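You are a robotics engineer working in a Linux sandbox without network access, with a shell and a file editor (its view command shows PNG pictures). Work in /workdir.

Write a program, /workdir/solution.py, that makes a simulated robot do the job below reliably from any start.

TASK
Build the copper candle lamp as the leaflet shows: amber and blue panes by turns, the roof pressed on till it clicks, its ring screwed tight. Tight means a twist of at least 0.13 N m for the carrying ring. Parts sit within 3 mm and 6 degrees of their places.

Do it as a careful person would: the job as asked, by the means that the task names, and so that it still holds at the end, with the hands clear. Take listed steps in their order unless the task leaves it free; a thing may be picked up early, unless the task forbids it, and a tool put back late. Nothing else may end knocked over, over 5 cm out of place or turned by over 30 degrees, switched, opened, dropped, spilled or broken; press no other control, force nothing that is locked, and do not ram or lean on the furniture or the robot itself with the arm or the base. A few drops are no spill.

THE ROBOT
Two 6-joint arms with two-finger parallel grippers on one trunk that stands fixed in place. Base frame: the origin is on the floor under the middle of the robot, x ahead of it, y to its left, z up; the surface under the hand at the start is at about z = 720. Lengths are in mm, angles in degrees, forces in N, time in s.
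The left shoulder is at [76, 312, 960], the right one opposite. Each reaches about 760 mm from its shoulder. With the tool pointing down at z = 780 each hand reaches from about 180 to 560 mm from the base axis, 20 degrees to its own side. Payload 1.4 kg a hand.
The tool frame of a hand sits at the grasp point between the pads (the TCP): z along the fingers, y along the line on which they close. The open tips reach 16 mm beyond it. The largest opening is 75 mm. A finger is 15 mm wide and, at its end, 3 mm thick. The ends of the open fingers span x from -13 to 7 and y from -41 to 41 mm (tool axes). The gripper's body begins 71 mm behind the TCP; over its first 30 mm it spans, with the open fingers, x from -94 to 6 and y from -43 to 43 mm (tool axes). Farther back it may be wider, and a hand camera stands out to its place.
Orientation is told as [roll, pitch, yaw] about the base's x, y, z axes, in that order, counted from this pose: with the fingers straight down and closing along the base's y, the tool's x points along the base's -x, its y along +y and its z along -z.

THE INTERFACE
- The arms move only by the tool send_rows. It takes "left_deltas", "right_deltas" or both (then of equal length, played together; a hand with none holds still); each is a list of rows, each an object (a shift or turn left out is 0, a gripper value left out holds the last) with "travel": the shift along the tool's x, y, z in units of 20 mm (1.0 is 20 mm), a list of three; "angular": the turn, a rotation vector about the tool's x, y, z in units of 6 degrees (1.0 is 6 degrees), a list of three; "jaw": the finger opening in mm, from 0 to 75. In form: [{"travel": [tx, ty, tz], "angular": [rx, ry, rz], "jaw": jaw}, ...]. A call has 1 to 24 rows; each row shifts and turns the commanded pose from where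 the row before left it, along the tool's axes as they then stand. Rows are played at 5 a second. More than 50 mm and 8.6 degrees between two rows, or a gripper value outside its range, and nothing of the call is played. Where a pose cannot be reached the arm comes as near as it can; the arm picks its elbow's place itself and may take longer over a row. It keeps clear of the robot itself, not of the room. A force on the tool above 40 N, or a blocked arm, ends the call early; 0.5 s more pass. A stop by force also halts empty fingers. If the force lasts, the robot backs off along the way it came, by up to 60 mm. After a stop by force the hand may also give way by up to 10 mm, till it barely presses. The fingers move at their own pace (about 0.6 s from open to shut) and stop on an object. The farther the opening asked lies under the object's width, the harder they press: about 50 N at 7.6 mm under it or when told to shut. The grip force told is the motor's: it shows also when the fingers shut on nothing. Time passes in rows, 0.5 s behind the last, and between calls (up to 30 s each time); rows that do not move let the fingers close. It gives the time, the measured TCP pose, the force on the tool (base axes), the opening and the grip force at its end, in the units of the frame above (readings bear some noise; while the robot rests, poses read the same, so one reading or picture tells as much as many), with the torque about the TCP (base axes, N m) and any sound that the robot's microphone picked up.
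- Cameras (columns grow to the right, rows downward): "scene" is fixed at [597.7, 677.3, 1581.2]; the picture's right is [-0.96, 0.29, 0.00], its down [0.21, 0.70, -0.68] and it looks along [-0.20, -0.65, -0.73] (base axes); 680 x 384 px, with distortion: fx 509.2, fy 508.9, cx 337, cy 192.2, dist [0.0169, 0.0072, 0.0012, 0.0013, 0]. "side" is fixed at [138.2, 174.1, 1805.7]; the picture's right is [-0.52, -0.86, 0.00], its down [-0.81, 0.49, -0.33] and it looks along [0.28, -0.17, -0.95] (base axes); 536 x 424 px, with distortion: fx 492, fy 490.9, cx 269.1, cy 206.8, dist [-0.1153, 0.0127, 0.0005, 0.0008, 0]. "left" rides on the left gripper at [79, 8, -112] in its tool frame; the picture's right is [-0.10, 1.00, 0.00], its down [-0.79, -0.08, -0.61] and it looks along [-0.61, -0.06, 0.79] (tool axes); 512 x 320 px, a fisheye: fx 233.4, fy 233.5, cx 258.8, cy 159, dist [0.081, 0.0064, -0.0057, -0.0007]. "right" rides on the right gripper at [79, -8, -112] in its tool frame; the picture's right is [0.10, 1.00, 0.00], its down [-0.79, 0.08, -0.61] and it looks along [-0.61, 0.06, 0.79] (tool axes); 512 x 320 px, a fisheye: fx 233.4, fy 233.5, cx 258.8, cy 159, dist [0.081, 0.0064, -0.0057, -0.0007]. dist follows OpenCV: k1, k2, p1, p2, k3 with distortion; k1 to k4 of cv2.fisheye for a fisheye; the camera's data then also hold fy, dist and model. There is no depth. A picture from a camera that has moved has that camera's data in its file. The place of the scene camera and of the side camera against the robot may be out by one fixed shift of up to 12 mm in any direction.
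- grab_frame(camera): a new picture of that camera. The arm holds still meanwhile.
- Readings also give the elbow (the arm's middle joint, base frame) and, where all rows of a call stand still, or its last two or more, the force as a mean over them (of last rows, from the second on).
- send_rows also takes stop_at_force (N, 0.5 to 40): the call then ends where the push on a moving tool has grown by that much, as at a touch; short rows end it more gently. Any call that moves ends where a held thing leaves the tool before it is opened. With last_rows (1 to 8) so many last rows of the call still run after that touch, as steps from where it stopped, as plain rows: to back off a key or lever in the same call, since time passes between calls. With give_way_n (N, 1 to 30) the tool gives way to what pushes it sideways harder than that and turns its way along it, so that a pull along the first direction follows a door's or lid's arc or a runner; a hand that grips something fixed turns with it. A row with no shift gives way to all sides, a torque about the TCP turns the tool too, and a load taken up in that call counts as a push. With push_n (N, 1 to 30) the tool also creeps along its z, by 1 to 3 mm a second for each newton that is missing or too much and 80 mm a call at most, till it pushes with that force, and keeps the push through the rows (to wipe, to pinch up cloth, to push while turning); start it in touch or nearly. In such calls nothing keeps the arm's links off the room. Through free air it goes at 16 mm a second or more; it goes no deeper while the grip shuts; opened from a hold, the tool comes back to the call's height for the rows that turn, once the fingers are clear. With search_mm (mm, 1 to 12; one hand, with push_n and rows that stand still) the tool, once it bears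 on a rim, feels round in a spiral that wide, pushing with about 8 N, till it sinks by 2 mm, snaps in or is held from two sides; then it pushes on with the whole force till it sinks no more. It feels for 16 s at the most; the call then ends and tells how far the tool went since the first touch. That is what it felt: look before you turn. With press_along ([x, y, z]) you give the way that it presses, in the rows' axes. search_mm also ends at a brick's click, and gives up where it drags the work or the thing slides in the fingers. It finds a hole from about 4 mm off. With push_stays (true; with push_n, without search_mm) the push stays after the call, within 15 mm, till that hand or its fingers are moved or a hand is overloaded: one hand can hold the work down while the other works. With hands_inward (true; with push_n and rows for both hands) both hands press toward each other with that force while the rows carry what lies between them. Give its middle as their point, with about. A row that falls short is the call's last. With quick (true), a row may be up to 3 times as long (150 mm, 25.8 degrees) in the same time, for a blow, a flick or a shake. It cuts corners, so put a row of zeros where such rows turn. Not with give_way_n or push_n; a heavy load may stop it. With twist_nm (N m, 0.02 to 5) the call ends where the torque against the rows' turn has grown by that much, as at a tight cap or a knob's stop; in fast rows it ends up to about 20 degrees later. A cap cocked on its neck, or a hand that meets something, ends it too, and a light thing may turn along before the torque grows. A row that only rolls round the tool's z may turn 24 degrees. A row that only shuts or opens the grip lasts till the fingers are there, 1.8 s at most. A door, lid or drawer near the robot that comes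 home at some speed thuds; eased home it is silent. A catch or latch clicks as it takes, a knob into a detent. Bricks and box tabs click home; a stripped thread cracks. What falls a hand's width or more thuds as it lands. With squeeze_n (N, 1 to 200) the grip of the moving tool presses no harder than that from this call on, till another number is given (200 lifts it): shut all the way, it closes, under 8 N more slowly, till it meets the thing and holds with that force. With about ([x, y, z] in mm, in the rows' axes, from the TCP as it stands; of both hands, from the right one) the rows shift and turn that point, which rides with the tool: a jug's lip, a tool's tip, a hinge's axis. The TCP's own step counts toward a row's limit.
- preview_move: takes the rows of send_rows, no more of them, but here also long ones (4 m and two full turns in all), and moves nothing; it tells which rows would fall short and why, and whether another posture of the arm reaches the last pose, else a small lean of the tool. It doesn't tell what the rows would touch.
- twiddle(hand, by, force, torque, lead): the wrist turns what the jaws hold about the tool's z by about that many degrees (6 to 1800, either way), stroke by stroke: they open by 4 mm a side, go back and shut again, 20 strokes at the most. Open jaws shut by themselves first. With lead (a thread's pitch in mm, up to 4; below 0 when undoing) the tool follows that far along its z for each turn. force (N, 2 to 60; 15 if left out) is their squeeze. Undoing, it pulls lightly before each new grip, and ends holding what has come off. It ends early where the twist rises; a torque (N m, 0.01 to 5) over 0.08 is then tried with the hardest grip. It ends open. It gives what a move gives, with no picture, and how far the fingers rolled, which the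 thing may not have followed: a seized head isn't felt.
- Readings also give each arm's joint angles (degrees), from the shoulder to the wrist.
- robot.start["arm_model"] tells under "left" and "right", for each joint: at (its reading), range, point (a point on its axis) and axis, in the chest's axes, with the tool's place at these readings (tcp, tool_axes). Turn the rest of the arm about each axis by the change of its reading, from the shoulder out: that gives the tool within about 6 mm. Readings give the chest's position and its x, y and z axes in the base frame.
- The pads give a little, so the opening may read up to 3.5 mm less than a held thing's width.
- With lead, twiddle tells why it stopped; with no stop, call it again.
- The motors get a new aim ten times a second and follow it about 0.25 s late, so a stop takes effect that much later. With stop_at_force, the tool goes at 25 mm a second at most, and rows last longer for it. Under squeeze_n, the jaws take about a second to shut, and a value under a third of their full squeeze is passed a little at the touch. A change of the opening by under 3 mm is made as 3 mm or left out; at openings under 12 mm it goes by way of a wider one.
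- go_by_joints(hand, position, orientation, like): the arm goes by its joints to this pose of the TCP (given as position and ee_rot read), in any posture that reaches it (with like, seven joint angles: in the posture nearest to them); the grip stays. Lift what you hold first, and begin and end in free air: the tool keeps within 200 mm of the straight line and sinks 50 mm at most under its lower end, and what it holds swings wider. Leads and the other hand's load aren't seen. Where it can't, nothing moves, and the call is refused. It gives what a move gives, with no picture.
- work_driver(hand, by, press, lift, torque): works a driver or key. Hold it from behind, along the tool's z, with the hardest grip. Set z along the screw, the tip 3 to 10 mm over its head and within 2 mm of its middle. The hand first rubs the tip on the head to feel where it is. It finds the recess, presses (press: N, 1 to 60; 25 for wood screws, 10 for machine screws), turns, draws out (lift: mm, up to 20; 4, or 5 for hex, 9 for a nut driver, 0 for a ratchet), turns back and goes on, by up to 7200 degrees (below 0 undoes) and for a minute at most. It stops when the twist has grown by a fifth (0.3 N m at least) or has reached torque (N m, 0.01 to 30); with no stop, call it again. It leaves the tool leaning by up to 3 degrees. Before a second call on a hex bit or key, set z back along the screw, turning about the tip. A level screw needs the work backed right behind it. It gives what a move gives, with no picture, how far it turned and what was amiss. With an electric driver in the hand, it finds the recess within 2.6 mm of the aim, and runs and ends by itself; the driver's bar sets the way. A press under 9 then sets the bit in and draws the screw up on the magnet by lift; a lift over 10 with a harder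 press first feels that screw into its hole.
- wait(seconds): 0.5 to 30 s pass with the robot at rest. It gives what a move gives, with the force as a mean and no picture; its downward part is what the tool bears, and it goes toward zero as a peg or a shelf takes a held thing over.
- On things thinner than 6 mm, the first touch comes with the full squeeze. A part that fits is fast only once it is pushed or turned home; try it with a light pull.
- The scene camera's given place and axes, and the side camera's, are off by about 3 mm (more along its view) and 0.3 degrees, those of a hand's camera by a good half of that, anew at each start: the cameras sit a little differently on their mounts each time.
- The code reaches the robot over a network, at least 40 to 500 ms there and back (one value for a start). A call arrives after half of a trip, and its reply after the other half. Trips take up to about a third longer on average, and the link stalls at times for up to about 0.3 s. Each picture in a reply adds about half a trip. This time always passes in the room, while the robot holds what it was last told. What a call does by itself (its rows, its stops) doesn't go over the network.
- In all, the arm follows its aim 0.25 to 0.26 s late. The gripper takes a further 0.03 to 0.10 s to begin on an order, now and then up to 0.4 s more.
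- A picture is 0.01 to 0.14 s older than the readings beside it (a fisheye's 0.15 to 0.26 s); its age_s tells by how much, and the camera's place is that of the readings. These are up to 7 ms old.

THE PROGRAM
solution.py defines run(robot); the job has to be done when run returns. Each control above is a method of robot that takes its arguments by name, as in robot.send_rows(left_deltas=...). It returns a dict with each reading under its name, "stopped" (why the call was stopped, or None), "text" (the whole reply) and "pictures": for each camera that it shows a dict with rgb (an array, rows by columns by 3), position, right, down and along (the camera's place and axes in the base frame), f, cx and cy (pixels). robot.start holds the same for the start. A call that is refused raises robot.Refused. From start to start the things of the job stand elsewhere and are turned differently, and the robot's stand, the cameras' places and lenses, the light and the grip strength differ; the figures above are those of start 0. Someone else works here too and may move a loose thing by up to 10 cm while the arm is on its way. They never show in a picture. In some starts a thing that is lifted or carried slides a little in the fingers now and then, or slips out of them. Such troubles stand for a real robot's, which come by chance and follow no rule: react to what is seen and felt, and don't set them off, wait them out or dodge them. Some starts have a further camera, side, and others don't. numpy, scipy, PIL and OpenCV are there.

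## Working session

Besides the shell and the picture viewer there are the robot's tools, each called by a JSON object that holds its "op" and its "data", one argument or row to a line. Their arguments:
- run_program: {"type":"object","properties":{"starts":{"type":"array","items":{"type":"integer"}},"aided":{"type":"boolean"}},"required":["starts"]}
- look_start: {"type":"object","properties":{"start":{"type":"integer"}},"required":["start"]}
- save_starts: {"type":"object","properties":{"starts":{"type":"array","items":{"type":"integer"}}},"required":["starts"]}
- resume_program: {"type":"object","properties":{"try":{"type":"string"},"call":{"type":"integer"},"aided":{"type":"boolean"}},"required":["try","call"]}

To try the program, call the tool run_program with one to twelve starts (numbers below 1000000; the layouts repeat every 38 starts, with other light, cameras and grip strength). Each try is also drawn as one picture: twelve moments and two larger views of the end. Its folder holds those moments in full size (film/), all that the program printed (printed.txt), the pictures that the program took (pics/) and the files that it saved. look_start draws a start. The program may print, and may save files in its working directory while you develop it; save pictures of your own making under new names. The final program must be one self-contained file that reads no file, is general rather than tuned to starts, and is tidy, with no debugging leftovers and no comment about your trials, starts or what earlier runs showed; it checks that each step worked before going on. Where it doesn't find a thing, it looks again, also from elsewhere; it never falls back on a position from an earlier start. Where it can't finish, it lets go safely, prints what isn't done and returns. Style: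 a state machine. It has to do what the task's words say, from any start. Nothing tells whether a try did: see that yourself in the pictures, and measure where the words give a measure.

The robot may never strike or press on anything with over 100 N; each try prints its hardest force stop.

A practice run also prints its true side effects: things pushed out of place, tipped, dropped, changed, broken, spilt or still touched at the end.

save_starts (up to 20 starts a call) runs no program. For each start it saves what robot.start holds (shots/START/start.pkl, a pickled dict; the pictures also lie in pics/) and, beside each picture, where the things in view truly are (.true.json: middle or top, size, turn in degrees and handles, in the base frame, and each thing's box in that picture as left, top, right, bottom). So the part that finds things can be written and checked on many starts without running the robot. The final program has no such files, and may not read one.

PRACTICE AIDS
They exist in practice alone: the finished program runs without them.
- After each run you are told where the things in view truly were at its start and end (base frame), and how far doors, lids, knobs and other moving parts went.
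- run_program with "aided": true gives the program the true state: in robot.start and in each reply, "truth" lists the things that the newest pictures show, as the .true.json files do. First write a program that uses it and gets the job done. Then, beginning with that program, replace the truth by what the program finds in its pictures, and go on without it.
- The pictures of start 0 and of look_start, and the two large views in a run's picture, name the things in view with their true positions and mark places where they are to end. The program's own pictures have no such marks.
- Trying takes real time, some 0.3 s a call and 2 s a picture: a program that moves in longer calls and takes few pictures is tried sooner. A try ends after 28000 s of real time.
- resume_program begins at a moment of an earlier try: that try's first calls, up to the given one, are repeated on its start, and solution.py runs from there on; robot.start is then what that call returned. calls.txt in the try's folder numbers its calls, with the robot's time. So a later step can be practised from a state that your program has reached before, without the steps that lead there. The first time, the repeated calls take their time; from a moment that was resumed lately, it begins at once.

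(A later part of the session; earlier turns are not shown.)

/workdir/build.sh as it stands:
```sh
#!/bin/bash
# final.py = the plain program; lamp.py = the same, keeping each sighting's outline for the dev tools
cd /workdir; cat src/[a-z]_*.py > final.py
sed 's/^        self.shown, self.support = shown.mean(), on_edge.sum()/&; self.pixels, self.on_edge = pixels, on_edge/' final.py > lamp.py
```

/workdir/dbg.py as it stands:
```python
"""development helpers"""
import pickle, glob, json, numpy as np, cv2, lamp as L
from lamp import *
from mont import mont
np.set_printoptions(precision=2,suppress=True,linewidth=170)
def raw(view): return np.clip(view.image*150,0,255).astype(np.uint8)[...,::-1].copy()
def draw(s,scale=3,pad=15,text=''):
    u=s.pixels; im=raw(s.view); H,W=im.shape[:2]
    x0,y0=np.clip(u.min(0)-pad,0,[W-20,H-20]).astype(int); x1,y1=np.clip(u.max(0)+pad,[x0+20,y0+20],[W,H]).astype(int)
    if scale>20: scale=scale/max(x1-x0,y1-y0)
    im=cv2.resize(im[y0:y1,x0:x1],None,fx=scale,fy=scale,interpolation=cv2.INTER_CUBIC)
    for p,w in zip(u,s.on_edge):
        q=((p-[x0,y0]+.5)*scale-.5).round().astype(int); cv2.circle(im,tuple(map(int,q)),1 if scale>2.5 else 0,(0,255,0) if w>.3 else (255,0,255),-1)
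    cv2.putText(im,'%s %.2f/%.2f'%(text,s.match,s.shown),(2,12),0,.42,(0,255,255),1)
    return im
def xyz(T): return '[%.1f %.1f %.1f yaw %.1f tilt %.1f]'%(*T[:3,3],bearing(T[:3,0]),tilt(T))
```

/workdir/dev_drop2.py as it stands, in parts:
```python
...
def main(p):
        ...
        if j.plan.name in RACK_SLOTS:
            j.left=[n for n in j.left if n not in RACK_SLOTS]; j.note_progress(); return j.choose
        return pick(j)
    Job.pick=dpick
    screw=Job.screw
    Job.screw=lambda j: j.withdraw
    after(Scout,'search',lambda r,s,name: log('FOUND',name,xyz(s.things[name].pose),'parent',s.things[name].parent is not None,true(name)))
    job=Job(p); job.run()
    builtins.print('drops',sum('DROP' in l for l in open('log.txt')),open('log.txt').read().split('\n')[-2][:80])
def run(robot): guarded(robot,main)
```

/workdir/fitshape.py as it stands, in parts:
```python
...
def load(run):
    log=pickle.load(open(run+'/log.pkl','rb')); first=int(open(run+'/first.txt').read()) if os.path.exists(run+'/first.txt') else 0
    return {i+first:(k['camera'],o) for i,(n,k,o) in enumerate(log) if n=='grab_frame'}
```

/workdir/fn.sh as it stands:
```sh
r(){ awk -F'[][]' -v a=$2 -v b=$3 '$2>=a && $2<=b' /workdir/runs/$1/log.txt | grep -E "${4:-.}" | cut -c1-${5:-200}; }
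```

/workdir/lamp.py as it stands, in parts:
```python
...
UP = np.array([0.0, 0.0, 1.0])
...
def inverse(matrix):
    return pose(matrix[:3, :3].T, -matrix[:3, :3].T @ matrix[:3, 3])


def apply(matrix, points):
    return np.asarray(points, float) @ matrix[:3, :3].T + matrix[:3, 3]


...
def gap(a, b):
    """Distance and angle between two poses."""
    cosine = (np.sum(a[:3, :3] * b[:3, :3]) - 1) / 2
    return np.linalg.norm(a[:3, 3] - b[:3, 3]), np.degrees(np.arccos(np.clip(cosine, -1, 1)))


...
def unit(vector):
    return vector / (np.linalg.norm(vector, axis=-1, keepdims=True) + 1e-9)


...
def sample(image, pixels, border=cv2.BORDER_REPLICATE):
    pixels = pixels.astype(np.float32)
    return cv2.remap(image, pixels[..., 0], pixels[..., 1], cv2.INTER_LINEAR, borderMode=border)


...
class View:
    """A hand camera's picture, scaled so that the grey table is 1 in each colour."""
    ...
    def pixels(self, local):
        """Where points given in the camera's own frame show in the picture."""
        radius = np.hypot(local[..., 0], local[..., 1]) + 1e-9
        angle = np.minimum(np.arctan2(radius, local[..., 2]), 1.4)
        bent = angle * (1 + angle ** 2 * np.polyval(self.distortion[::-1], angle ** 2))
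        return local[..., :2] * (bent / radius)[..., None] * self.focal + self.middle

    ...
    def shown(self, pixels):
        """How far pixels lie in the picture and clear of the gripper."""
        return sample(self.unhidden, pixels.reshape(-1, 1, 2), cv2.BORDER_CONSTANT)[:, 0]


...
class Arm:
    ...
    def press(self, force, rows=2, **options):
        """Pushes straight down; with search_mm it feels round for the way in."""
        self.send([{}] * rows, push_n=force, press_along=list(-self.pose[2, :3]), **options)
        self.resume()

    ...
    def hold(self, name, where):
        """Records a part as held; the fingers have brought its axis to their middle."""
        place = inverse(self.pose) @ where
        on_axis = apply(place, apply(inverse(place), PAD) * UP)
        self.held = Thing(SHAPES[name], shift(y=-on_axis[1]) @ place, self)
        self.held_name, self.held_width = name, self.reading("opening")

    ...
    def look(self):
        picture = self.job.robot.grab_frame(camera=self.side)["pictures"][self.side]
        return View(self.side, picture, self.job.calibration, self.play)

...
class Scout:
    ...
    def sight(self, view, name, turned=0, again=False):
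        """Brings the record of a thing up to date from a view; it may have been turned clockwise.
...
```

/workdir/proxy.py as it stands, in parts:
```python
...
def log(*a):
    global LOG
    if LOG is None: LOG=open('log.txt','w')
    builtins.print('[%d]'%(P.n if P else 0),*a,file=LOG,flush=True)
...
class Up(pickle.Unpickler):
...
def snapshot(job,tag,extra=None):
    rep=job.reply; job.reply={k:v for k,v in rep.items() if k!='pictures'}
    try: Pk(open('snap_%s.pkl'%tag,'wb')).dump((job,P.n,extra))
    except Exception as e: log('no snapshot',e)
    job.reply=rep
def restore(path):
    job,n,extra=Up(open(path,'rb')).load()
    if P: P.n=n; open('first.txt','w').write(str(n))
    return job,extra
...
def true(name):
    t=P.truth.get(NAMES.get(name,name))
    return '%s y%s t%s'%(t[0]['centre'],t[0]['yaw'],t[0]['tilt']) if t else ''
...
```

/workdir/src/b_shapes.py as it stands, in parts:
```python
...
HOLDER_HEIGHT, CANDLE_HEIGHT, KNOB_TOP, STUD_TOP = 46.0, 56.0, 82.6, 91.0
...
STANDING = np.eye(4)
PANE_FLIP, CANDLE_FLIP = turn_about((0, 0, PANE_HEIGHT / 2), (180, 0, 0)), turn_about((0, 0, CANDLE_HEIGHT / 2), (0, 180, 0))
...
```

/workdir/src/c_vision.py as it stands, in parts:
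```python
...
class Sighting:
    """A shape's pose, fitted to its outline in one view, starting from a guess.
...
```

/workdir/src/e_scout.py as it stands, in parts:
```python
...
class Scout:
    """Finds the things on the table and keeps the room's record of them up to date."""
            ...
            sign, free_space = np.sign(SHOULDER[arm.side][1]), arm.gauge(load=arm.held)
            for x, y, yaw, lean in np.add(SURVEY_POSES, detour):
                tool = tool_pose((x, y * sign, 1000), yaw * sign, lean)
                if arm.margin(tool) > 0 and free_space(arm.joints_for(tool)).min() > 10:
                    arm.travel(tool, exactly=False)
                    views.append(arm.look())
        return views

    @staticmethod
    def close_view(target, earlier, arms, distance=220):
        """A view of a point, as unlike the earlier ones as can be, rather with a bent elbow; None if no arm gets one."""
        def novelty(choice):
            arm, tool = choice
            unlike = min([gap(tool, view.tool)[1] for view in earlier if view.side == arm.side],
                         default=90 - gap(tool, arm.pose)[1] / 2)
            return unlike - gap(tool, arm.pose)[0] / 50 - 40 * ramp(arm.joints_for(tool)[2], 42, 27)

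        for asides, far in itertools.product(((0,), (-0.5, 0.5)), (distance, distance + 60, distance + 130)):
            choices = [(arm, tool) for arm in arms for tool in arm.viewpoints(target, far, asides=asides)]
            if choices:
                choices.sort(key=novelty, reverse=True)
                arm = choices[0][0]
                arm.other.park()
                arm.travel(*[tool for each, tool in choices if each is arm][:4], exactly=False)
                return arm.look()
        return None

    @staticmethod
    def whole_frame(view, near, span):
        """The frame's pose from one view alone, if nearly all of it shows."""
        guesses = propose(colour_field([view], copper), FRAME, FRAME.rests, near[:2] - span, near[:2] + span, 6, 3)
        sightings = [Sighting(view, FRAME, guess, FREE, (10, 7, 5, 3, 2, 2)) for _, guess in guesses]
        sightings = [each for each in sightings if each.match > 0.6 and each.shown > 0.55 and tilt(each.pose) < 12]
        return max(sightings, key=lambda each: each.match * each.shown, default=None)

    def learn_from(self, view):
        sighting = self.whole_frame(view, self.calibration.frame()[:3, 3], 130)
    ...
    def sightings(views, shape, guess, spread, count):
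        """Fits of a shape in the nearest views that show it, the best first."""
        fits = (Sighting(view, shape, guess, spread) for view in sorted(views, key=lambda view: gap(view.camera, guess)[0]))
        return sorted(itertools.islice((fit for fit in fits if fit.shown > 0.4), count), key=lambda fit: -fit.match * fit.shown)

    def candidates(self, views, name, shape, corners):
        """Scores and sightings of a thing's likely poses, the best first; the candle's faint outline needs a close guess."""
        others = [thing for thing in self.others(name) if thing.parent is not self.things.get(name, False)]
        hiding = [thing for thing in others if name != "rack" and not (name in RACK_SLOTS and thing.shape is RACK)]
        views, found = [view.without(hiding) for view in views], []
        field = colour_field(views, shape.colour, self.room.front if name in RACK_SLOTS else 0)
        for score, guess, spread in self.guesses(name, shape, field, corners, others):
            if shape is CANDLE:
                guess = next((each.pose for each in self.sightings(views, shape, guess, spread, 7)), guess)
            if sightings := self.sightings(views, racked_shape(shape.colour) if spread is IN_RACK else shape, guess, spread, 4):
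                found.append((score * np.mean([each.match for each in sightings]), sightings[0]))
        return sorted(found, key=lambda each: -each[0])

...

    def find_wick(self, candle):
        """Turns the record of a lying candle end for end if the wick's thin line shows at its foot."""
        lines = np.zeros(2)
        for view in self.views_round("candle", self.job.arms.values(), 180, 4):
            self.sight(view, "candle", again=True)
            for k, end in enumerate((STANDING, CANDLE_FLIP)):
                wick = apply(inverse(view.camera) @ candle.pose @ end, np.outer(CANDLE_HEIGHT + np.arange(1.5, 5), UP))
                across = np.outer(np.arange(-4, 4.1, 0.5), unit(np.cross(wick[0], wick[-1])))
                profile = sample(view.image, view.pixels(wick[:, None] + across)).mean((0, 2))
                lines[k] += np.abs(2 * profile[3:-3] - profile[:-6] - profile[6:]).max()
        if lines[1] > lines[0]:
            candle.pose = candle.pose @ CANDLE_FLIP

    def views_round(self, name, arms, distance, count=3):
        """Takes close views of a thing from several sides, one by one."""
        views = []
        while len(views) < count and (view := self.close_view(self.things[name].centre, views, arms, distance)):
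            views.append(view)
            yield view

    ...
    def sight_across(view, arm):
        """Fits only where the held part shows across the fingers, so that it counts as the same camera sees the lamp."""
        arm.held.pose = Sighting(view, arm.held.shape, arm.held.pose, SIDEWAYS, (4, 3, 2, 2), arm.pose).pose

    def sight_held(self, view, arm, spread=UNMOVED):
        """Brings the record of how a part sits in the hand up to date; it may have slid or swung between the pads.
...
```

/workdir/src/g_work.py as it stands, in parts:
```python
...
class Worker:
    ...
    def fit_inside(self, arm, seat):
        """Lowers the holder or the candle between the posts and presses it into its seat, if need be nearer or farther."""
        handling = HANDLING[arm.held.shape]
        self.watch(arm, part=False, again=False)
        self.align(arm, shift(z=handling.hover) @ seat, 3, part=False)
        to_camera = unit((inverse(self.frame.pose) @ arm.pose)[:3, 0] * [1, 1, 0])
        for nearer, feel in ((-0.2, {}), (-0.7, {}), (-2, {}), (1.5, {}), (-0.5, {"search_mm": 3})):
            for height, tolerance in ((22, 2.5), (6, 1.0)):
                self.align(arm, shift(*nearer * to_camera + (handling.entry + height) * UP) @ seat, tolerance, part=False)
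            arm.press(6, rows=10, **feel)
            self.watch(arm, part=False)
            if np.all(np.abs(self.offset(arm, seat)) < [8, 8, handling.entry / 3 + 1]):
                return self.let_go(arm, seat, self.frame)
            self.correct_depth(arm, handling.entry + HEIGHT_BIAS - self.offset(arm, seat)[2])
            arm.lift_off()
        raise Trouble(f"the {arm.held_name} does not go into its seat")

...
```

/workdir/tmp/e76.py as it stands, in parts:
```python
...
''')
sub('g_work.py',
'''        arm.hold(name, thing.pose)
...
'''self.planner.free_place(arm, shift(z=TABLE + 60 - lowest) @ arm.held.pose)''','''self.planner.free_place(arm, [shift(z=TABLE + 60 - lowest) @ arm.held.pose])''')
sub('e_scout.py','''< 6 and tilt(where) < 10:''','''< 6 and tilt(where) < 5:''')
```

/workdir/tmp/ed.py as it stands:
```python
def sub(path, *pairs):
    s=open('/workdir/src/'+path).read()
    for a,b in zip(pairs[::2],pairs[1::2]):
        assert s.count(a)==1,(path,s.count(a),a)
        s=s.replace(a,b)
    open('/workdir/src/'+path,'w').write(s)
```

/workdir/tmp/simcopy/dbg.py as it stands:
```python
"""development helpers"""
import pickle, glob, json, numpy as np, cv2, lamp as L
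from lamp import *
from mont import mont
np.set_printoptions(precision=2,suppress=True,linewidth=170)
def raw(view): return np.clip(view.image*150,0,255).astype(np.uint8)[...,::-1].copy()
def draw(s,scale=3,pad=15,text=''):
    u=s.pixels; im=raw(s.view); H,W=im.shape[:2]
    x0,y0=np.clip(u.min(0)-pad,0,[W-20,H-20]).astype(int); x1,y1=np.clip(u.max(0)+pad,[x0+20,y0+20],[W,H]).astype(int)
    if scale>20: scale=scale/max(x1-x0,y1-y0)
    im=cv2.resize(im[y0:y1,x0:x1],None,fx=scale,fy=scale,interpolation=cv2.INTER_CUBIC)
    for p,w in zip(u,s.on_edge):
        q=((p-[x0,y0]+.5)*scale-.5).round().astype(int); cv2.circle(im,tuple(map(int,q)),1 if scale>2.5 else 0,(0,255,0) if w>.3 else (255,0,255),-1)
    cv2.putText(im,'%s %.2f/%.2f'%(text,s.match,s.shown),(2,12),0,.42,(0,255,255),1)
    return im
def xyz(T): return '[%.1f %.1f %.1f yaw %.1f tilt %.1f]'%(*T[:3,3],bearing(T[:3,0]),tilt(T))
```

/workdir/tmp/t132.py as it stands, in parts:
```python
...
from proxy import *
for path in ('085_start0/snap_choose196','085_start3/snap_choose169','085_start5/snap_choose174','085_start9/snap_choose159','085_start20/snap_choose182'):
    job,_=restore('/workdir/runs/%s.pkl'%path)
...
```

```bash
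cd /workdir && . ./fn.sh; r 086_start26 268 300 'STATE|see|jaws|Setback' 150; echo ...; r 086_start26 338 392 'STATE|held|rel|press|jaws|Setback|twist|stroke|STOP|SOUND' 170
```

```text
[268]   see ring 0.83/0.92 [483.8 -174.8 732.3 yaw 174.4 tilt 102.5] [484.0, -126.0, 728.0] y177.0 t102
[270]   see ring 0.83/0.75 [483.0 -173.0 732.0 yaw 174.6 tilt 102.4] [484.0, -126.0, 728.0] y177.0 t102
[272]   see ring 0.78/0.70 [483.1 -173.1 732.7 yaw 174.5 tilt 102.5] [484.0, -126.0, 728.0] y177.0 t102
[274]   see ring 0.73/0.53 [483.1 -172.3 731.3 yaw 174.9 tilt 102.5] [484.0, -126.0, 728.0] y177.0 t102
[276]   see ring 0.73/0.48 [482.3 -171.8 731.6 yaw 172.7 tilt 102.6] [484.0, -126.0, 728.0] y177.0 t102
[277]   jaws right 0 -> 21.2 N 38.8
[278] Setback: the ring has slipped out of the fingers
[278] STATE recover ['ring'] ring right 0.64 meet=True spot=None t=437
[280]   jaws left 59 -> 59.2 N 0.1
[281]   jaws right 12 -> 12.0 N 0.1
[288] STATE choose ['ring'] ring right 0.64 meet=True spot=None t=453
[288] STATE pick ['ring'] ring right 0.47 meet=True spot=None t=453
[289]   jaws right 42 -> 42.0 N 0.1
[291]   see ring 0.58/0.78 [481.2 -180.2 731.6 yaw 176.5 tilt 102.5] [483.0, -128.0, 728.0] y178.0 t102
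[293]   see ring 0.51/0.72 [480.6 -178.7 731.2 yaw 176.2 tilt 102.6] [483.0, -128.0, 728.0] y178.0 t102
[295]   see ring 0.50/0.72 [481.0 -178.9 731.1 yaw 176.3 tilt 102.5] [483.0, -128.0, 728.0] y178.0 t102
[297]   see ring 0.46/0.57 [481.2 -178.1 731.4 yaw 176.5 tilt 102.5] [483.0, -128.0, 728.0] y178.0 t102
[298]   jaws right 0 -> 20.4 N 36.6
[299] Setback: the ring has slipped out of the fingers
[299] STATE recover ['ring'] ring right 0.47 meet=True spot=None t=470
...
[338]   see held ring 0.76/0.86 ('grip', array([18.3,  0.9, 14.2]), 'tilt 102.6') 
[338] STATE hand_over ['ring'] ring right 0.36 meet=True spot=None t=530
[339]   jaws left 26 -> 25.2 N 0.0
[343]   see held ring 0.21/0.65 ('grip', array([17. ,  1.4, 14.9]), 'tilt 109.9') 
[345]   see held ring 0.24/0.69 ('grip', array([18.2,  0.6, 17.5]), 'tilt 110.0') 
[347]   see held ring 0.39/0.73 ('grip', array([18.2, -0.1, 19.3]), 'tilt 110.1') 
[349]   jaws left 0 -> 5.6 N 45.9
[350]   jaws right 35 -> 35.2 N 0.0
[352]   see held ring 0.90/0.72 ('grip', array([ 5.6,  5.9, 14.4]), 'tilt 109.9') 
[352] STATE put_in ['ring'] ring right 0.36 meet=True spot=None t=558
[357]   see held ring 0.65/0.35 ('grip', array([-3.9,  4.9, 22.1]), 'tilt 12.9') 
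[360]   see held ring 0.76/0.44 ('grip', array([-3. , -1.8, 17.8]), 'tilt 6.1') 
[360]   rel [-1.6 2.4 215.1 yaw -59.3 tilt 5.8] F [-2.2, 1.5, -2.4] lag [ 0.7 -0.8  1.5] true [0. 0.] z214.0 t5 ft0
[362]   see held ring 0.69/0.45 ('grip', array([-3. , -1.8, 17.8]), 'tilt 2.7') 
[362]   rel [-2.3 1.4 212.9 yaw -60.1 tilt 2.7] F [1.6, -1.6, 0.5] lag [-0.7 -1.7 -0.3] true [-1. -2.] z212.0 t2 ft0
[364]   see held ring 0.57/0.42 ('grip', array([-3. , -1.8, 17.8]), 'tilt 1.1') 
[364]   rel [0.6 1.6 211.7 yaw -59.9 tilt 0.9] F [2.8, -0.8, 0.7] lag [-0.8 -0.5 -1.2] true [0. 0.] z212.0 t1 ft0
[365]   see held ring 0.65/0.61 ('grip', array([-4.2, -1.4, 20.9]), 'tilt 0.8') 
[368]   see held ring 0.68/0.41 ('grip', array([-2.9, -2. , 18.8]), 'tilt 0.9') 
[368]   rel [1.4 0.5 207.4 yaw -60.0 tilt 1.0] F [2.0, -1.6, -0.1] lag [-1.2  0.2 -0.9] true [-1.  1.] z209.0 t1 ft0
[370]   see held ring 0.71/0.44 ('grip', array([-2.9, -2. , 18.8]), 'tilt 0.6') 
[370]   rel [0.2 -1.6 209.8 yaw -60.0 tilt 1.0] F [-2.0, 1.4, -2.4] lag [ 0.3 -0.6  0.6] true [ 1. -1.] z211.0 t0 ft0
[372]   see held ring 0.68/0.43 ('grip', array([-2.9, -2. , 18.8]), 'tilt 0.3') 
[372]   rel [0.4 -1.4 209.4 yaw -60.0 tilt 0.6] F [-1.6, 0.4, -1.9] lag [ 1.1 -0.8  0.5] true [ 1. -1.] z211.0 t0 ft0
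[374]   see held ring 0.68/0.41 ('grip', array([-2.9, -2. , 18.8]), 'tilt 0.2') 
[374]   rel [0.7 -0.8 209.3 yaw -59.9 tilt 0.1] F [0.2, -0.2, 0.0] lag [ 1.5 -0.8  0.2] true [ 0. -1.] z210.0 t0 ft0
[376]   see held ring 0.59/0.40 ('grip', array([-2.9, -2. , 18.8]), 'tilt 0.2') 
[376]   rel [0.8 -1.1 209.1 yaw -60.0 tilt 0.1] F [-0.2, 0.9, -0.9] lag [ 2.3 -0.7  0.2] true [ 0. -1.] z210.0 t0 ft0
[378]   see held ring 0.76/0.43 ('grip', array([-2.9, -2. , 18.8]), 'tilt 0.4') 
[378]   rel [-0.8 1.0 209.2 yaw -60.2 tilt 0.2] F [2.1, -1.3, 0.3] lag [ 1.5 -0.8  0.4] true [-1. -1.] z210.0 t1 ft0
[379]   press (4,) {'rows': 8} [-1.0, 1.1, 2.5] None []
[382]   twist (90, 5) gone 89.6 [-4.4, 2.4, 5.8] [-0.04, -0.08, 0.03]
[383]   SOUND ['heard: thud']
[383]   jaws left 26 -> 25.6 N 0.1
[385] Setback: the ring is not where it was
[385] STATE recover ['ring'] ring right 0.36 meet=True spot=None t=608
[387]   jaws left 38 -> 37.6 N 0.0
[389]   jaws right 47 -> 47.2 N 0.1
```

```bash
cd /workdir/tmp && python - <<'E'
from ed import sub
sub('e_scout.py', '''same camera sees the lamp."""
        arm.held.pose = Sighting(''', '''same camera sees the lamp."""
        if abs(arm.held.place[1, 3]) > 5:
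            arm.hold(arm.held_name, arm.held.pose)
        arm.held.pose = Sighting(''',
'''                found.append((score * np.mean([each.match for each in sightings]), sightings[0]))
''', '''                if name not in self.things or apply(sightings[0].pose, shape.centre)[1] < self.room.left:
                    found.append((score * np.mean([each.match for each in sightings]), sightings[0]))
''')
sub('g_work.py', "arm.press(6, rows=10, **feel)", "arm.press(6, rows=17, **feel)")
E
cd /workdir && ./build.sh
. ./fn.sh; for d in 085_start9 085_start20 086_start3 086_start5 086_start17 086_start22 086_start26 084_start3 084_start5 084_start9; do echo $d; r $d 0 999 'FOUND candle' 110; awk '/STATE put_in \[.candle/{f=1} f&&/rel /{print; exit}' runs/$d/log.txt | sed 's/.*true//'; done; cat src/c_vision.py | sed -n 1,125p
```

```text
085_start9
[159] FOUND candle [367.6 189.2 733.0 yaw -4.5 tilt 90.0] [368.0, 157.0, 731.0] y-5.0 t90
[273] FOUND candle [402.9 -80.7 720.1 yaw 1.1 tilt 0.1] [402.0, -84.0, 750.0] y-7.0 t0
 [-3. -4.] z139.0 t1 ft0
085_start20
[182] FOUND candle [322.9 -27.1 731.2 yaw 120.9 tilt 90.0] [354.0, -14.0, 731.0] y-61.0 t90
[293] FOUND candle [386.9 -92.1 721.3 yaw 5.4 tilt 0.2] [390.0, -96.0, 750.0] y177.0 t0
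 [ 2. -7.] z132.0 t0 ft0
086_start3
[126] FOUND candle [365.0 75.2 733.9 yaw -88.8 tilt 89.9] parent False [341.0, 61.0, 731.0] y-91.0 t90
 [ 0. -9.] z126.0 t3 ft0
086_start5
[174] FOUND candle [350.0 69.3 734.4 yaw -45.9 tilt 90.0] parent False [333.0, 49.0, 731.0] y131.0 t90
 [1. 1.] z136.0 t0 ft0
086_start17
[148] FOUND candle [520.1 96.9 731.4 yaw 124.4 tilt 90.0] parent False [544.0, 116.0, 731.0] y-55.0 t90
[167] FOUND candle [566.8 129.0 732.4 yaw -55.6 tilt 89.9] parent False [544.0, 116.0, 731.0] y-55.0 t90
 [-4. -2.] z135.0 t179 ft0
086_start22
[162] FOUND candle [364.1 80.5 733.8 yaw -6.9 tilt 90.0] parent False [363.0, 40.0, 731.0] y172.0 t90
 [-1. -2.] z135.0 t1 ft0
086_start26
[134] FOUND candle [359.5 80.7 734.4 yaw -27.8 tilt 90.0] parent False [335.0, 65.0, 731.0] y155.0 t90
 [0. 7.] z128.0 t1 ft0
084_start3
[138] FOUND candle [284.8 -111.5 730.8 yaw 151.5 tilt 90.0] [297.0, -94.0, 731.0] y-30.0 t90
 [-3. -1.] z136.0 t1 ft0
084_start5
[144] FOUND candle [283.7 -221.3 732.0 yaw 155.2 tilt 90.0] [299.0, -193.0, 731.0] y-25.0 t90
[172] FOUND candle [284.5 -221.1 732.3 yaw 155.3 tilt 90.0] [300.0, -193.0, 731.0] y-25.0 t90
 [ 0. -1.] z133.0 t0 ft0
084_start9
[139] FOUND candle [344.9 168.7 731.9 yaw 91.8 tilt 90.0] [380.0, 161.0, 731.0] y91.0 t90
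 [ 0. -2.] z133.0 t0 ft0
# ---------------------------------------------------------------- seeing

EDGE_BIAS = 0.3
ON_TABLE = (0.4, 0.4, 15, 15, 15, 1.6)
FREE = (8, 8, 8, 30, 30, 30)


def sample(image, pixels, border=cv2.BORDER_REPLICATE):
    pixels = pixels.astype(np.float32)
    return cv2.remap(image, pixels[..., 0], pixels[..., 1], cv2.INTER_LINEAR, borderMode=border)


def local_grey(rgb):
    """The colour that the grey table has in each part of a picture."""
    small = cv2.resize(rgb, None, fx=0.25, fy=0.25, interpolation=cv2.INTER_AREA).astype(np.float32) + 1
    top = small.max(2)
    pale = (top > 80) & (top < 245) & (np.ptp(small, axis=2) < 0.35 * top)
    usual = np.median(small[pale], axis=0) if pale.sum() > 200 else np.full(3, 150, np.float32)
    grey = usual
    for tolerance, blur in ((0.2, 14), (0.12, 8), (0.07, 6), (0.05, 5)):
        ratio = np.log(small / grey)
        weight = pale * np.exp(-(np.ptp(ratio, axis=2) / tolerance) ** 2 - (ratio.mean(2) / 0.25) ** 2)
        sums = cv2.GaussianBlur(np.dstack([small * weight[..., None], weight]), (0, 0), blur)
        grey = (sums[..., :3] + 0.02 * grey) / (sums[..., 3:] + 0.02)
    brightness = grey.mean(2, keepdims=True) / usual.mean()
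    return cv2.resize(grey * np.clip(brightness, 0.85, 1.25) / brightness, rgb.shape[1::-1])


class View:
    """A hand camera's picture, scaled so that the grey table is 1 in each colour."""

    def __init__(self, side, picture, calibration, play=0.0):
        self.side, self.calibration = side, calibration
        self.focal = np.array([picture["f"], picture["fy"]])
        self.middle = np.array([picture["cx"], picture["cy"]])
        self.distortion = picture["dist"]
        self.joints = solve_joints(side, picture_pose(picture) @ inverse(calibration.given_mount[side]))
        self.joints[0] -= play
        self.image = picture["rgb"].astype(np.float32) / local_grey(picture["rgb"])
        self.unhidden = 1 - cv2.dilate(cv2.medianBlur(gripper_black(self.image), 5), np.ones((3, 3)))

    @property
    def tool(self):
        return self.calibration.tool(self.side, self.joints)

    @property
    def camera(self):
        return self.tool @ self.calibration.mount(self.side)

    def pixels(self, local):
        """Where points given in the camera's own frame show in the picture."""
        radius = np.hypot(local[..., 0], local[..., 1]) + 1e-9
        angle = np.minimum(np.arctan2(radius, local[..., 2]), 1.4)
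        bent = angle * (1 + angle ** 2 * np.polyval(self.distortion[::-1], angle ** 2))
        return local[..., :2] * (bent / radius)[..., None] * self.focal + self.middle

    def without(self, things):
        """The same view, with the places where these things show counted as hidden."""
        mask, to_camera = np.zeros(self.unhidden.shape, np.uint8), inverse(self.camera)
        for thing in things:
            for piece in thing.shape.pieces:
                hull = cv2.convexHull(self.pixels(apply(to_camera @ thing.pose, piece)).astype(np.float32))
                cv2.fillConvexPoly(mask, np.round(hull).astype(np.int32), 1)
        view = copy.copy(self)
        view.unhidden = self.unhidden * (1 - cv2.dilate(mask, np.ones((5, 5))))
        return view

    def shown(self, pixels):
        """How far pixels lie in the picture and clear of the gripper."""
        return sample(self.unhidden, pixels.reshape(-1, 1, 2), cv2.BORDER_CONSTANT)[:, 0]


def silhouette(pieces, step=2.5, focal=466.0):
    """Points on the outline of convex pieces (camera frame), and the outline's direction there."""
    axis = unit(np.vstack(pieces).mean(0))
    right = unit(np.cross([0, 1, 0], axis))
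    facing = np.array([right, np.cross(axis, right), axis]).T

    def flatten(points):
        local = points @ facing
        return np.clip(focal * local[:, :2] / np.maximum(local[:, 2:], 5), -1200, 1200)

    flats = [flatten(piece) for piece in pieces]
    corner = np.vstack(flats).min(0) - 8
    mask = np.zeros((np.vstack(flats).max(0) + 9 - corner).astype(int)[::-1], np.uint8)
    starts, ends = [], []
    for piece, flat in zip(pieces, flats):
        order = cv2.convexHull(flat.astype(np.float32), returnPoints=False)[:, 0]
        cv2.fillConvexPoly(mask, np.round((flat[order] - corner) * 16).astype(np.int32), 1, shift=4)
        starts.append(piece[order])
        ends.append(piece[np.roll(order, -1)])
    starts, ends = np.vstack(starts), np.vstack(ends)
    sides = flatten(ends) - flatten(starts)
    run = np.r_[0, np.cumsum(np.linalg.norm(sides, axis=1))]
    marks = np.arange(step, run[-1], 2 * step)
    side = np.searchsorted(run, marks) - 1
    share = ((marks - run[side]) / np.diff(run)[side])[:, None]
    points = starts[side] + share * (ends - starts)[side]
    outward = unit(sides[side])[:, ::-1] * [1, -1]
    outer = np.ones(len(points), bool)
    for away in (2, 5):
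        column, row = np.round(flatten(points) + away * outward - corner).astype(int).T
        outer &= mask[row, column] == 0
    return points[outer], unit(ends - starts)[side][outer]


def nearest_edges(view, shape, pixels, normals, reach):
    """Offsets along the normals to where the shape's colour ends, and how distinct those edges are."""
    offsets = np.arange(-reach - 2.5, reach + 2.6, 0.5)
    line = pixels[:, None] + offsets[:, None] * normals[:, None]
    along = (normals[:, ::-1] * [1, -1])[:, None]
    profile = (2 * sample(view.image, line) + sample(view.image, line + along) + sample(view.image, line - along)) / 4
    share = shape.edge_colour(profile)
    slope = np.linalg.norm(profile[:, 6:-4] - profile[:, 4:-6], axis=2)
    offsets = offsets[5:-5]
    score = slope * np.clip(share[:, 1:-9] - share[:, 10:], shape.any_edge, 1) * (1 - gripper_black(profile[:, 10:]))
    score *= np.exp(-0.5 * (offsets / (0.9 * reach)) ** 2)
    rows, peak = np.arange(len(pixels))[:, None], score.argmax(1)
    for _ in range(3):
        peak = np.clip(peak, 1, len(offsets) - 2)
        before, at, after = slope[rows, peak[:, None] + [-1, 0, 1]].T
        summit = offsets[peak] + 0.5 * np.clip(0.5 * (before - after) / np.minimum(before - 2 * at + after, -1e-6), -1, 1)
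        peak = peak + np.argmax([before, at, after], axis=0) - 1
    return summit + EDGE_BIAS, ramp(score.max(1), 0.01, 0.04)
```

```bash
cd /workdir && cat > tmp/t133.py <<'E'
import sys; sys.path.insert(0,'/workdir')
from proxy import *
CASES=[('085_start9',159,1),('085_start20',182,1),('086_start3',126,1),('086_start5',174,1),('086_start17',148,1),('086_start17',167,0),('086_start22',162,1),('086_start26',134,1),('084_start3',138,1),('084_start5',144,1),('084_start9',139,1),('085_start0',196,None),('085_start0',216,None),('085_start3',169,None),('085_start3',188,None),('085_start5',174,None),('085_start5',194,None)]
data=[]
for d,n,ok in CASES:
    job,_=restore('/workdir/runs/%s/snap_choose%d.pkl'%(d,n)); lg=pickle.load(open('/workdir/runs/%s/log.pkl'%d,'rb'))
    pics=[(k['camera'],o['pictures'][k['camera']]) for name,k,o in lg[:n+1] if name=='grab_frame'][-4:]
    c=job.things['candle']
    if ok==0: c.pose=c.pose@CANDLE_FLIP
    p0=c.pose; rows=[]
    for side,pic in pics:
        v=View(side,pic,job.calibration); c.pose=p0
        try: s=job.scout.sight(v,'candle',again=True); m=s.match
        except Lost: m=0
        rows.append((v,c.pose,m,pic['rgb']))
    data.append((d,n,ok,rows))
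pickle.dump(data,open('tmp/wick.pkl','wb'))
out=[]
for d,n,ok,rows in data:
    tiles=[]; L2=[]
    for v,pose,m,rgb in rows:
        lines=[]
        for end in (STANDING,CANDLE_FLIP):
            wick=apply(inverse(v.camera)@pose@end,np.outer(CANDLE_HEIGHT+np.arange(1.5,5),UP))
            across=np.outer(np.arange(-4,4.1,0.5),unit(np.cross(wick[0],wick[-1])))
            profile=sample(v.image,v.pixels(wick[:,None]+across)).mean((0,2))
            lines.append(np.abs(2*profile[3:-3]-profile[:-6]-profile[6:]).max())
            px=v.pixels(wick[1]); t=cv2.getRectSubPix(rgb,(36,36),tuple(map(float,px))); t=cv2.resize(t,(108,108),interpolation=cv2.INTER_CUBIC)
            cv2.putText(t,'%.2f'%lines[-1],(2,10),0,0.4,(255,0,0)); tiles.append(t)
        tiles.append(np.zeros((108,8,3),np.uint8)); L2.append(lines)
    print(d,n,ok,np.round(np.sum(L2,0),2),[round(r[2],2) for r in rows],[round(gap(r[0].camera,r[1])[0]) for r in rows])
    out.append(np.hstack(tiles))
cv2.imwrite('tmp/wick.png',np.vstack(out[:11])[...,::-1])
E
python tmp/t133.py
```

```text
Traceback (most recent call last):
  File "/workdir/tmp/t133.py", line 13, in <module>
    try: s=job.scout.sight(v,'candle',again=True); m=s.match
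           ~~~~~~~~~~~~~~~^^^^^^^^^^^^^^^^^^^^^^^
  File "/workdir/proxy.py", line 69, in w
    s=s or LAST[0]; keep(s,nm)
                    ~~~~^^^^^^
  File "/workdir/proxy.py", line 61, in keep
    if s is not None and hasattr(s,'pixels'): TILES.append((P.n,text,cv2.imencode('.png',draw(s,330,text='%d %s'%(P.n,text)))[1]))
                                                            ^^^
AttributeError: 'NoneType' object has no attribute 'n'
```

```bash
cd /workdir && sed -i 's/^data=\[\]/import proxy; proxy.keep=lambda *a: None; proxy.log=lambda *a: None; proxy.true=lambda n: ""\ndata=[]/' tmp/t133.py && sed -i "s/^pickle.dump(data/Pk(open('tmp\/wick.pkl','wb')).dump(data)#/" tmp/t133.py && python tmp/t133.py
```

```text
085_start9 159 1 [0.47 0.12] [np.float32(0.78), np.float32(0.88), np.float32(0.78), np.float32(0.84)] [177, 170, 207, 184]
085_start20 182 1 [0.46 0.17] [np.float32(0.76), np.float32(0.8), np.float32(0.73), np.float32(0.65)] [180, 190, 158, 193]
086_start3 126 1 [0.64 0.12] [np.float32(0.83), np.float32(0.93), np.float32(0.9), np.float32(0.94)] [183, 194, 177, 193]
086_start5 174 1 [0.48 0.17] [np.float32(0.71), np.float32(0.67), np.float32(0.77), np.float32(0.83)] [182, 185, 199, 190]
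086_start17 148 1 [0.19 0.14] [np.float32(0.85), np.float32(0.7), np.float32(0.31), np.float32(0.73)] [192, 170, 158, 184]
086_start17 167 0 [0.15 0.18] [np.float32(0.31), np.float32(0.85), np.float32(0.7), np.float32(0.76)] [162, 190, 169, 165]
086_start22 162 1 [0.42 0.1 ] [np.float32(0.76), np.float32(0.59), np.float32(0.65), np.float32(0.69)] [174, 191, 196, 195]
086_start26 134 1 [0.57 0.14] [np.float32(0.71), np.float32(0.54), np.float32(0.77), np.float32(0.76)] [178, 186, 204, 189]
084_start3 138 1 [0.2  0.11] [np.float32(0.77), np.float32(0.77), np.float32(0.92), np.float32(0.64)] [177, 187, 172, 156]
084_start5 144 1 [0.25 0.1 ] [np.float32(0.59), np.float32(0.73), np.float32(0.83), np.float32(0.82)] [188, 176, 171, 165]
084_start9 139 1 [0.23 0.13] [np.float32(0.91), np.float32(0.63), np.float32(0.78), np.float32(0.74)] [190, 175, 166, 171]
085_start0 196 None [0.33 0.09] [np.float32(0.87), np.float32(0.66), np.float32(0.77), np.float32(0.52)] [172, 203, 180, 157]
085_start0 216 None [0.52 0.08] [np.float32(0.9), np.float32(0.69), np.float32(0.68), np.float32(0.38)] [184, 161, 201, 167]
085_start3 169 None [0.57 0.11] [np.float32(0.78), np.float32(0.78), np.float32(0.9), np.float32(0.47)] [178, 161, 194, 159]
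085_start3 188 None [0.31 0.13] [np.float32(0.86), np.float32(0.76), np.float32(0.93), np.float32(0.87)] [183, 160, 195, 168]
085_start5 174 None [0.45 0.15] [np.float32(0.75), np.float32(0.71), np.float32(0.78), np.float32(0.78)] [182, 157, 195, 170]
085_start5 194 None [0.25 0.13] [np.float32(0.78), np.float32(0.76), np.float32(0.68), np.float32(0.63)] [181, 155, 195, 161]
```

View /workdir/tmp/wick.png

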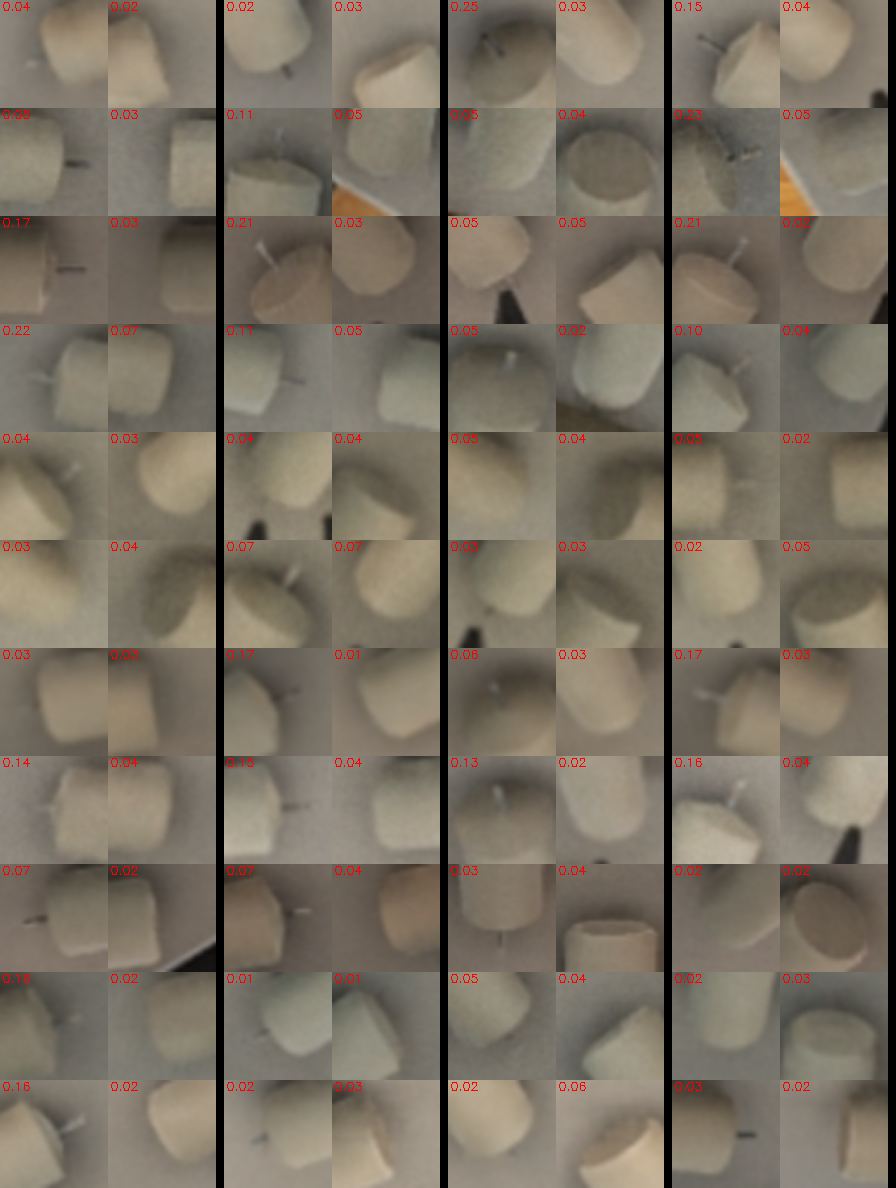

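```bash
cd /workdir && cat > tmp/t134.py <<'E'
import sys; sys.path.insert(0,'/workdir')
from proxy import *
data=Up(open('tmp/wick.pkl','rb')).load()
def line(v,pose,zs,half,span,mode):
    wick=apply(inverse(v.camera)@pose,np.outer(CANDLE_HEIGHT+zs,UP))
    across=np.outer(np.arange(-4.5,4.6,0.5),unit(np.cross(wick[0],wick[-1])))
    img=sample(v.image,v.pixels(wick[:,None]+across)).mean(2)
    if mode&2: img=np.log(img+0.05)
    prof=np.array([img[k:k+span].mean(0) for k in range(len(zs)-span+1)])
    a,b=prof[:,half:-half]-prof[:,:-2*half],prof[:,half:-half]-prof[:,2*half:]
    if mode&1: return np.maximum(np.minimum(a,b),np.minimum(-a,-b)).max()
    return np.abs(a+b).max()/2
for zs,span in ((np.arange(1.5,5),4),(np.arange(1,8),3),(np.arange(2,8),3),(np.arange(1,9),4),(np.arange(2,7),3),(np.arange(2,7),5)):
  for half in (3,4):
    for mode in (0,1):
      for p in (1,2):
        R=[]
        for d,n,ok,rows in data:
            s=np.array([[line(v,pose@e,zs,half,span,mode) for e in (STANDING,CANDLE_FLIP)] for v,pose,m,_ in rows])
            t=(s**p).sum(0)**(1/p); R.append(t[0]/t[1])
        print(zs[0],zs[-1],span,half,mode,p,np.sort(R)[:6].round(2),'median %.1f'%np.median(R))
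E
python tmp/t134.py
```

```text
1.5 4.5 4 3 0 1 [0.93 1.52 1.69 1.69 1.71 1.94] median 2.6
1.5 4.5 4 3 0 2 [0.95 1.52 1.73 1.88 2.14 2.62] median 3.2
1.5 4.5 4 3 1 1 [-739.11  -77.91   -0.63    0.32    0.72    1.61] median 2.9
1.5 4.5 4 3 1 2 [0.66 1.1  1.39 1.7  2.36 3.06] median 5.2
1.5 4.5 4 4 0 1 [0.75 1.29 1.51 1.63 1.95 2.22] median 2.5
1.5 4.5 4 4 0 2 [0.79 1.28 1.49 1.92 2.05 2.5 ] median 3.2
1.5 4.5 4 4 1 1 [-41.37 -40.78 -25.41 -17.31  -7.    -1.72] median 1.7
1.5 4.5 4 4 1 2 [0.58 1.3  1.59 1.75 1.97 2.92] median 4.7
1 7 3 3 0 1 [2.07 2.2  2.31 2.57 4.   4.27] median 4.7
1 7 3 3 0 2 [2.28 2.32 3.26 3.5  4.46 5.04] median 5.4
1 7 3 3 1 1 [1.5  2.09 2.27 3.21 5.06 5.39] median 6.5
1 7 3 3 1 2 [2.12 2.21 3.86 4.7  5.22 5.79] median 7.7
1 7 3 4 0 1 [2.1  2.12 2.14 2.53 3.74 3.98] median 4.1
1 7 3 4 0 2 [2.27 2.28 2.95 3.23 3.8  3.93] median 4.9
1 7 3 4 1 1 [1.29 2.09 2.18 2.9  4.   5.07] median 7.6
1 7 3 4 1 2 [2.08 2.13 3.91 3.94 4.21 4.59] median 7.0
2 7 3 3 0 1 [2.13 2.35 2.46 2.79 4.65 4.65] median 5.3
2 7 3 3 0 2 [2.28 2.78 3.53 3.56 4.86 5.38] median 5.7
2 7 3 3 1 1 [1.53 2.3  2.87 3.21 5.32 5.72] median 6.7
2 7 3 3 1 2 [2.22 2.87 3.9  4.7  5.94 6.24] median 7.0
2 7 3 4 0 1 [2.13 2.13 2.49 2.77 4.29 4.31] median 4.6
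2 7 3 4 0 2 [2.3  2.76 3.23 3.23 4.25 4.42] median 5.3
2 7 3 4 1 1 [1.38 2.16 2.47 2.9  4.49 5.39] median 7.0
2 7 3 4 1 2 [2.15 2.34 3.91 3.94 4.99 5.46] median 6.7
1 8 4 3 0 1 [2.2  2.22 2.5  3.15 4.35 4.92] median 5.7
1 8 4 3 0 2 [2.33 2.54 3.8  4.27 5.26 5.43] median 6.2
1 8 4 3 1 1 [1.63 2.17 2.56 3.57 4.58 6.03] median 7.5
1 8 4 3 1 2 [2.25 2.51 4.31 5.43 5.48 5.62] median 8.3
1 8 4 4 0 1 [2.01 2.19 2.26 3.08 4.33 4.34] median 5.2
1 8 4 4 0 2 [2.17 2.45 3.36 3.78 4.36 4.48] median 5.8
1 8 4 4 1 1 [1.41 2.32 2.37 3.24 4.11 5.88] median 8.5
1 8 4 4 1 2 [2.08 2.55 4.16 4.72 4.77 5.16] median 7.8
2 6 3 3 0 1 [1.77 1.93 2.19 2.44 3.64 3.74] median 4.5
2 6 3 3 0 2 [1.81 2.51 2.67 2.86 4.13 4.35] median 5.1
2 6 3 3 1 1 [1.15 1.84 2.52 2.64 3.9  4.56] median 6.0
2 6 3 3 1 2 [1.76 2.49 2.85 3.26 4.38 4.75] median 6.8
2 6 3 4 0 1 [1.74 1.85 2.17 2.41 3.31 3.51] median 3.7
2 6 3 4 0 2 [1.9  2.47 2.51 2.65 3.8  3.82] median 4.1
2 6 3 4 1 1 [-178.49    0.86    1.48    1.83    2.74    3.22] median 5.5
2 6 3 4 1 2 [1.76 2.19 2.58 2.71 3.38 3.44] median 6.0
2 6 5 3 0 1 [1.42 1.59 2.02 2.48 3.21 3.45] median 4.2
2 6 5 3 0 2 [1.6  1.88 2.27 2.68 3.71 3.8 ] median 4.7
2 6 5 3 1 1 [-1851.91   -32.53   -19.77     0.46     1.21     1.39] median 6.9
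2 6 5 3 1 2 [1.31 1.7  2.11 2.29 3.59 4.24] median 5.4
2 6 5 4 0 1 [1.32 1.6  2.34 2.5  2.81 3.19] median 4.0
2 6 5 4 0 2 [1.66 1.73 2.38 2.8  3.1  3.33] median 3.9
2 6 5 4 1 1 [-39.49 -13.72 -10.07  -7.68  -7.61   0.03] median 2.8
2 6 5 4 1 2 [1.64 1.85 1.96 2.43 3.02 3.19] median 4.7
```

```bash
cd /workdir/tmp && python - <<'E'
from ed import sub
s=open('/workdir/src/e_scout.py').read()
old=s[s.index('    def find_wick'):s.index('    def views_round')]
new='''    @staticmethod
    def wick_line(view, where):
        """How distinctly a thin line, dark or bright, runs on from the top of a candle at a pose."""
        wick = apply(inverse(view.camera) @ where, np.outer(CANDLE_HEIGHT + np.arange(1, 9), UP))
        pixels = view.pixels(wick[:, None] + np.outer(np.arange(-4.5, 4.6, 0.5), unit(np.cross(wick[0], wick[-1]))))
        strips = cv2.blur(sample(view.image, pixels).mean(2), (1, 4))[2:-1]
        one, other = strips[:, 3:-3] - strips[:, :-6], strips[:, 3:-3] - strips[:, 6:]
        return (np.minimum(np.abs(one), np.abs(other)) * (one * other > 0)).max() * view.shown(pixels).min()

    def find_wick(self, candle):
        """Turns the record of a lying candle end for end if the wick shows at its foot; looks on while in doubt."""
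        lines = np.zeros(2)
        for count, view in enumerate(self.views_round("candle", self.job.arms.values(), 180, 8), 1):
            self.sight(view, "candle", again=True)
            lines += [self.wick_line(view, candle.pose @ end) ** 2 for end in (STANDING, CANDLE_FLIP)]
            if count >= 4 and lines.max() > 9 * lines.min():
                break
        if lines[1] > lines[0]:
            candle.pose = candle.pose @ CANDLE_FLIP

'''
sub('e_scout.py',old,new)
E
cd /workdir && ./build.sh && cat > tmp/t135.py <<'E'
import sys; sys.path.insert(0,'/workdir')
from proxy import *
data=Up(open('tmp/wick.pkl','rb')).load()
for d,n,ok,rows in data:
    s=np.array([[Scout.wick_line(v,pose@e) for e in (STANDING,CANDLE_FLIP)] for v,pose,m,_ in rows])
    t=np.sqrt((s**2).sum(0)); print(d,n,(s.T*1000).round().astype(int).tolist(),'%.1f'%(t[0]/t[1]))
E
python tmp/t135.py
```

```text
085_start9 159 [[42, 88, 11, 92], [11, 14, 4, 22]] 4.7
085_start20 182 [[218, 56, 14, 97], [9, 20, 32, 23]] 5.4
086_start3 126 [[159, 232, 4, 238], [1, 12, 21, 6]] 15.0
086_start5 174 [[128, 76, 66, 103], [12, 0, 0, 17]] 9.4
086_start17 148 [[77, 0, 0, 66], [15, 15, 41, 12]] 2.1
086_start17 167 [[12, 165, 2, 14], [17, 36, 17, 37]] 2.9
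086_start22 162 [[13, 53, 67, 137], [4, 11, 10, 0]] 10.3
086_start26 134 [[78, 141, 78, 117], [18, 0, 7, 23]] 7.1
084_start3 138 [[196, 73, 45, 3], [1, 9, 10, 4]] 15.4
084_start5 144 [[35, 55, 24, 0], [7, 9, 17, 18]] 2.5
084_start9 139 [[183, 94, 9, 207], [11, 0, 25, 0]] 10.6
085_start0 196 [[17, 89, 72, 20], [9, 5, 9, 15]] 5.8
085_start0 216 [[56, 16, 52, 143], [14, 13, 8, 6]] 7.4
085_start3 169 [[160, 0, 311, 9], [14, 3, 16, 20]] 11.8
085_start3 188 [[391, 0, 266, 68], [12, 4, 9, 13]] 23.6
085_start5 174 [[131, 0, 172, 47], [10, 6, 20, 14]] 8.1
085_start5 194 [[42, 0, 133, 13], [14, 4, 6, 21]] 5.4
```

```bash
cd /workdir && python - <<'E'
s=open('dev_drop2.py').read()
s=s.replace("""open('log.txt').read().split('\\n')[-2][:80])""","""open('log.txt').read().split('\\n')[-2][:60],'candle',true('candle'))""")
open('dev_drop2.py','w').write(s)
E
cp dev_drop2.py solution.py; tail -3 dev_drop2.py
```

```text
    job=Job(p); job.run()
    builtins.print('drops',sum('DROP' in l for l in open('log.txt')),open('log.txt').read().split('\n')[-2][:60],'candle',true('candle'))
def run(robot): guarded(robot,main)
```

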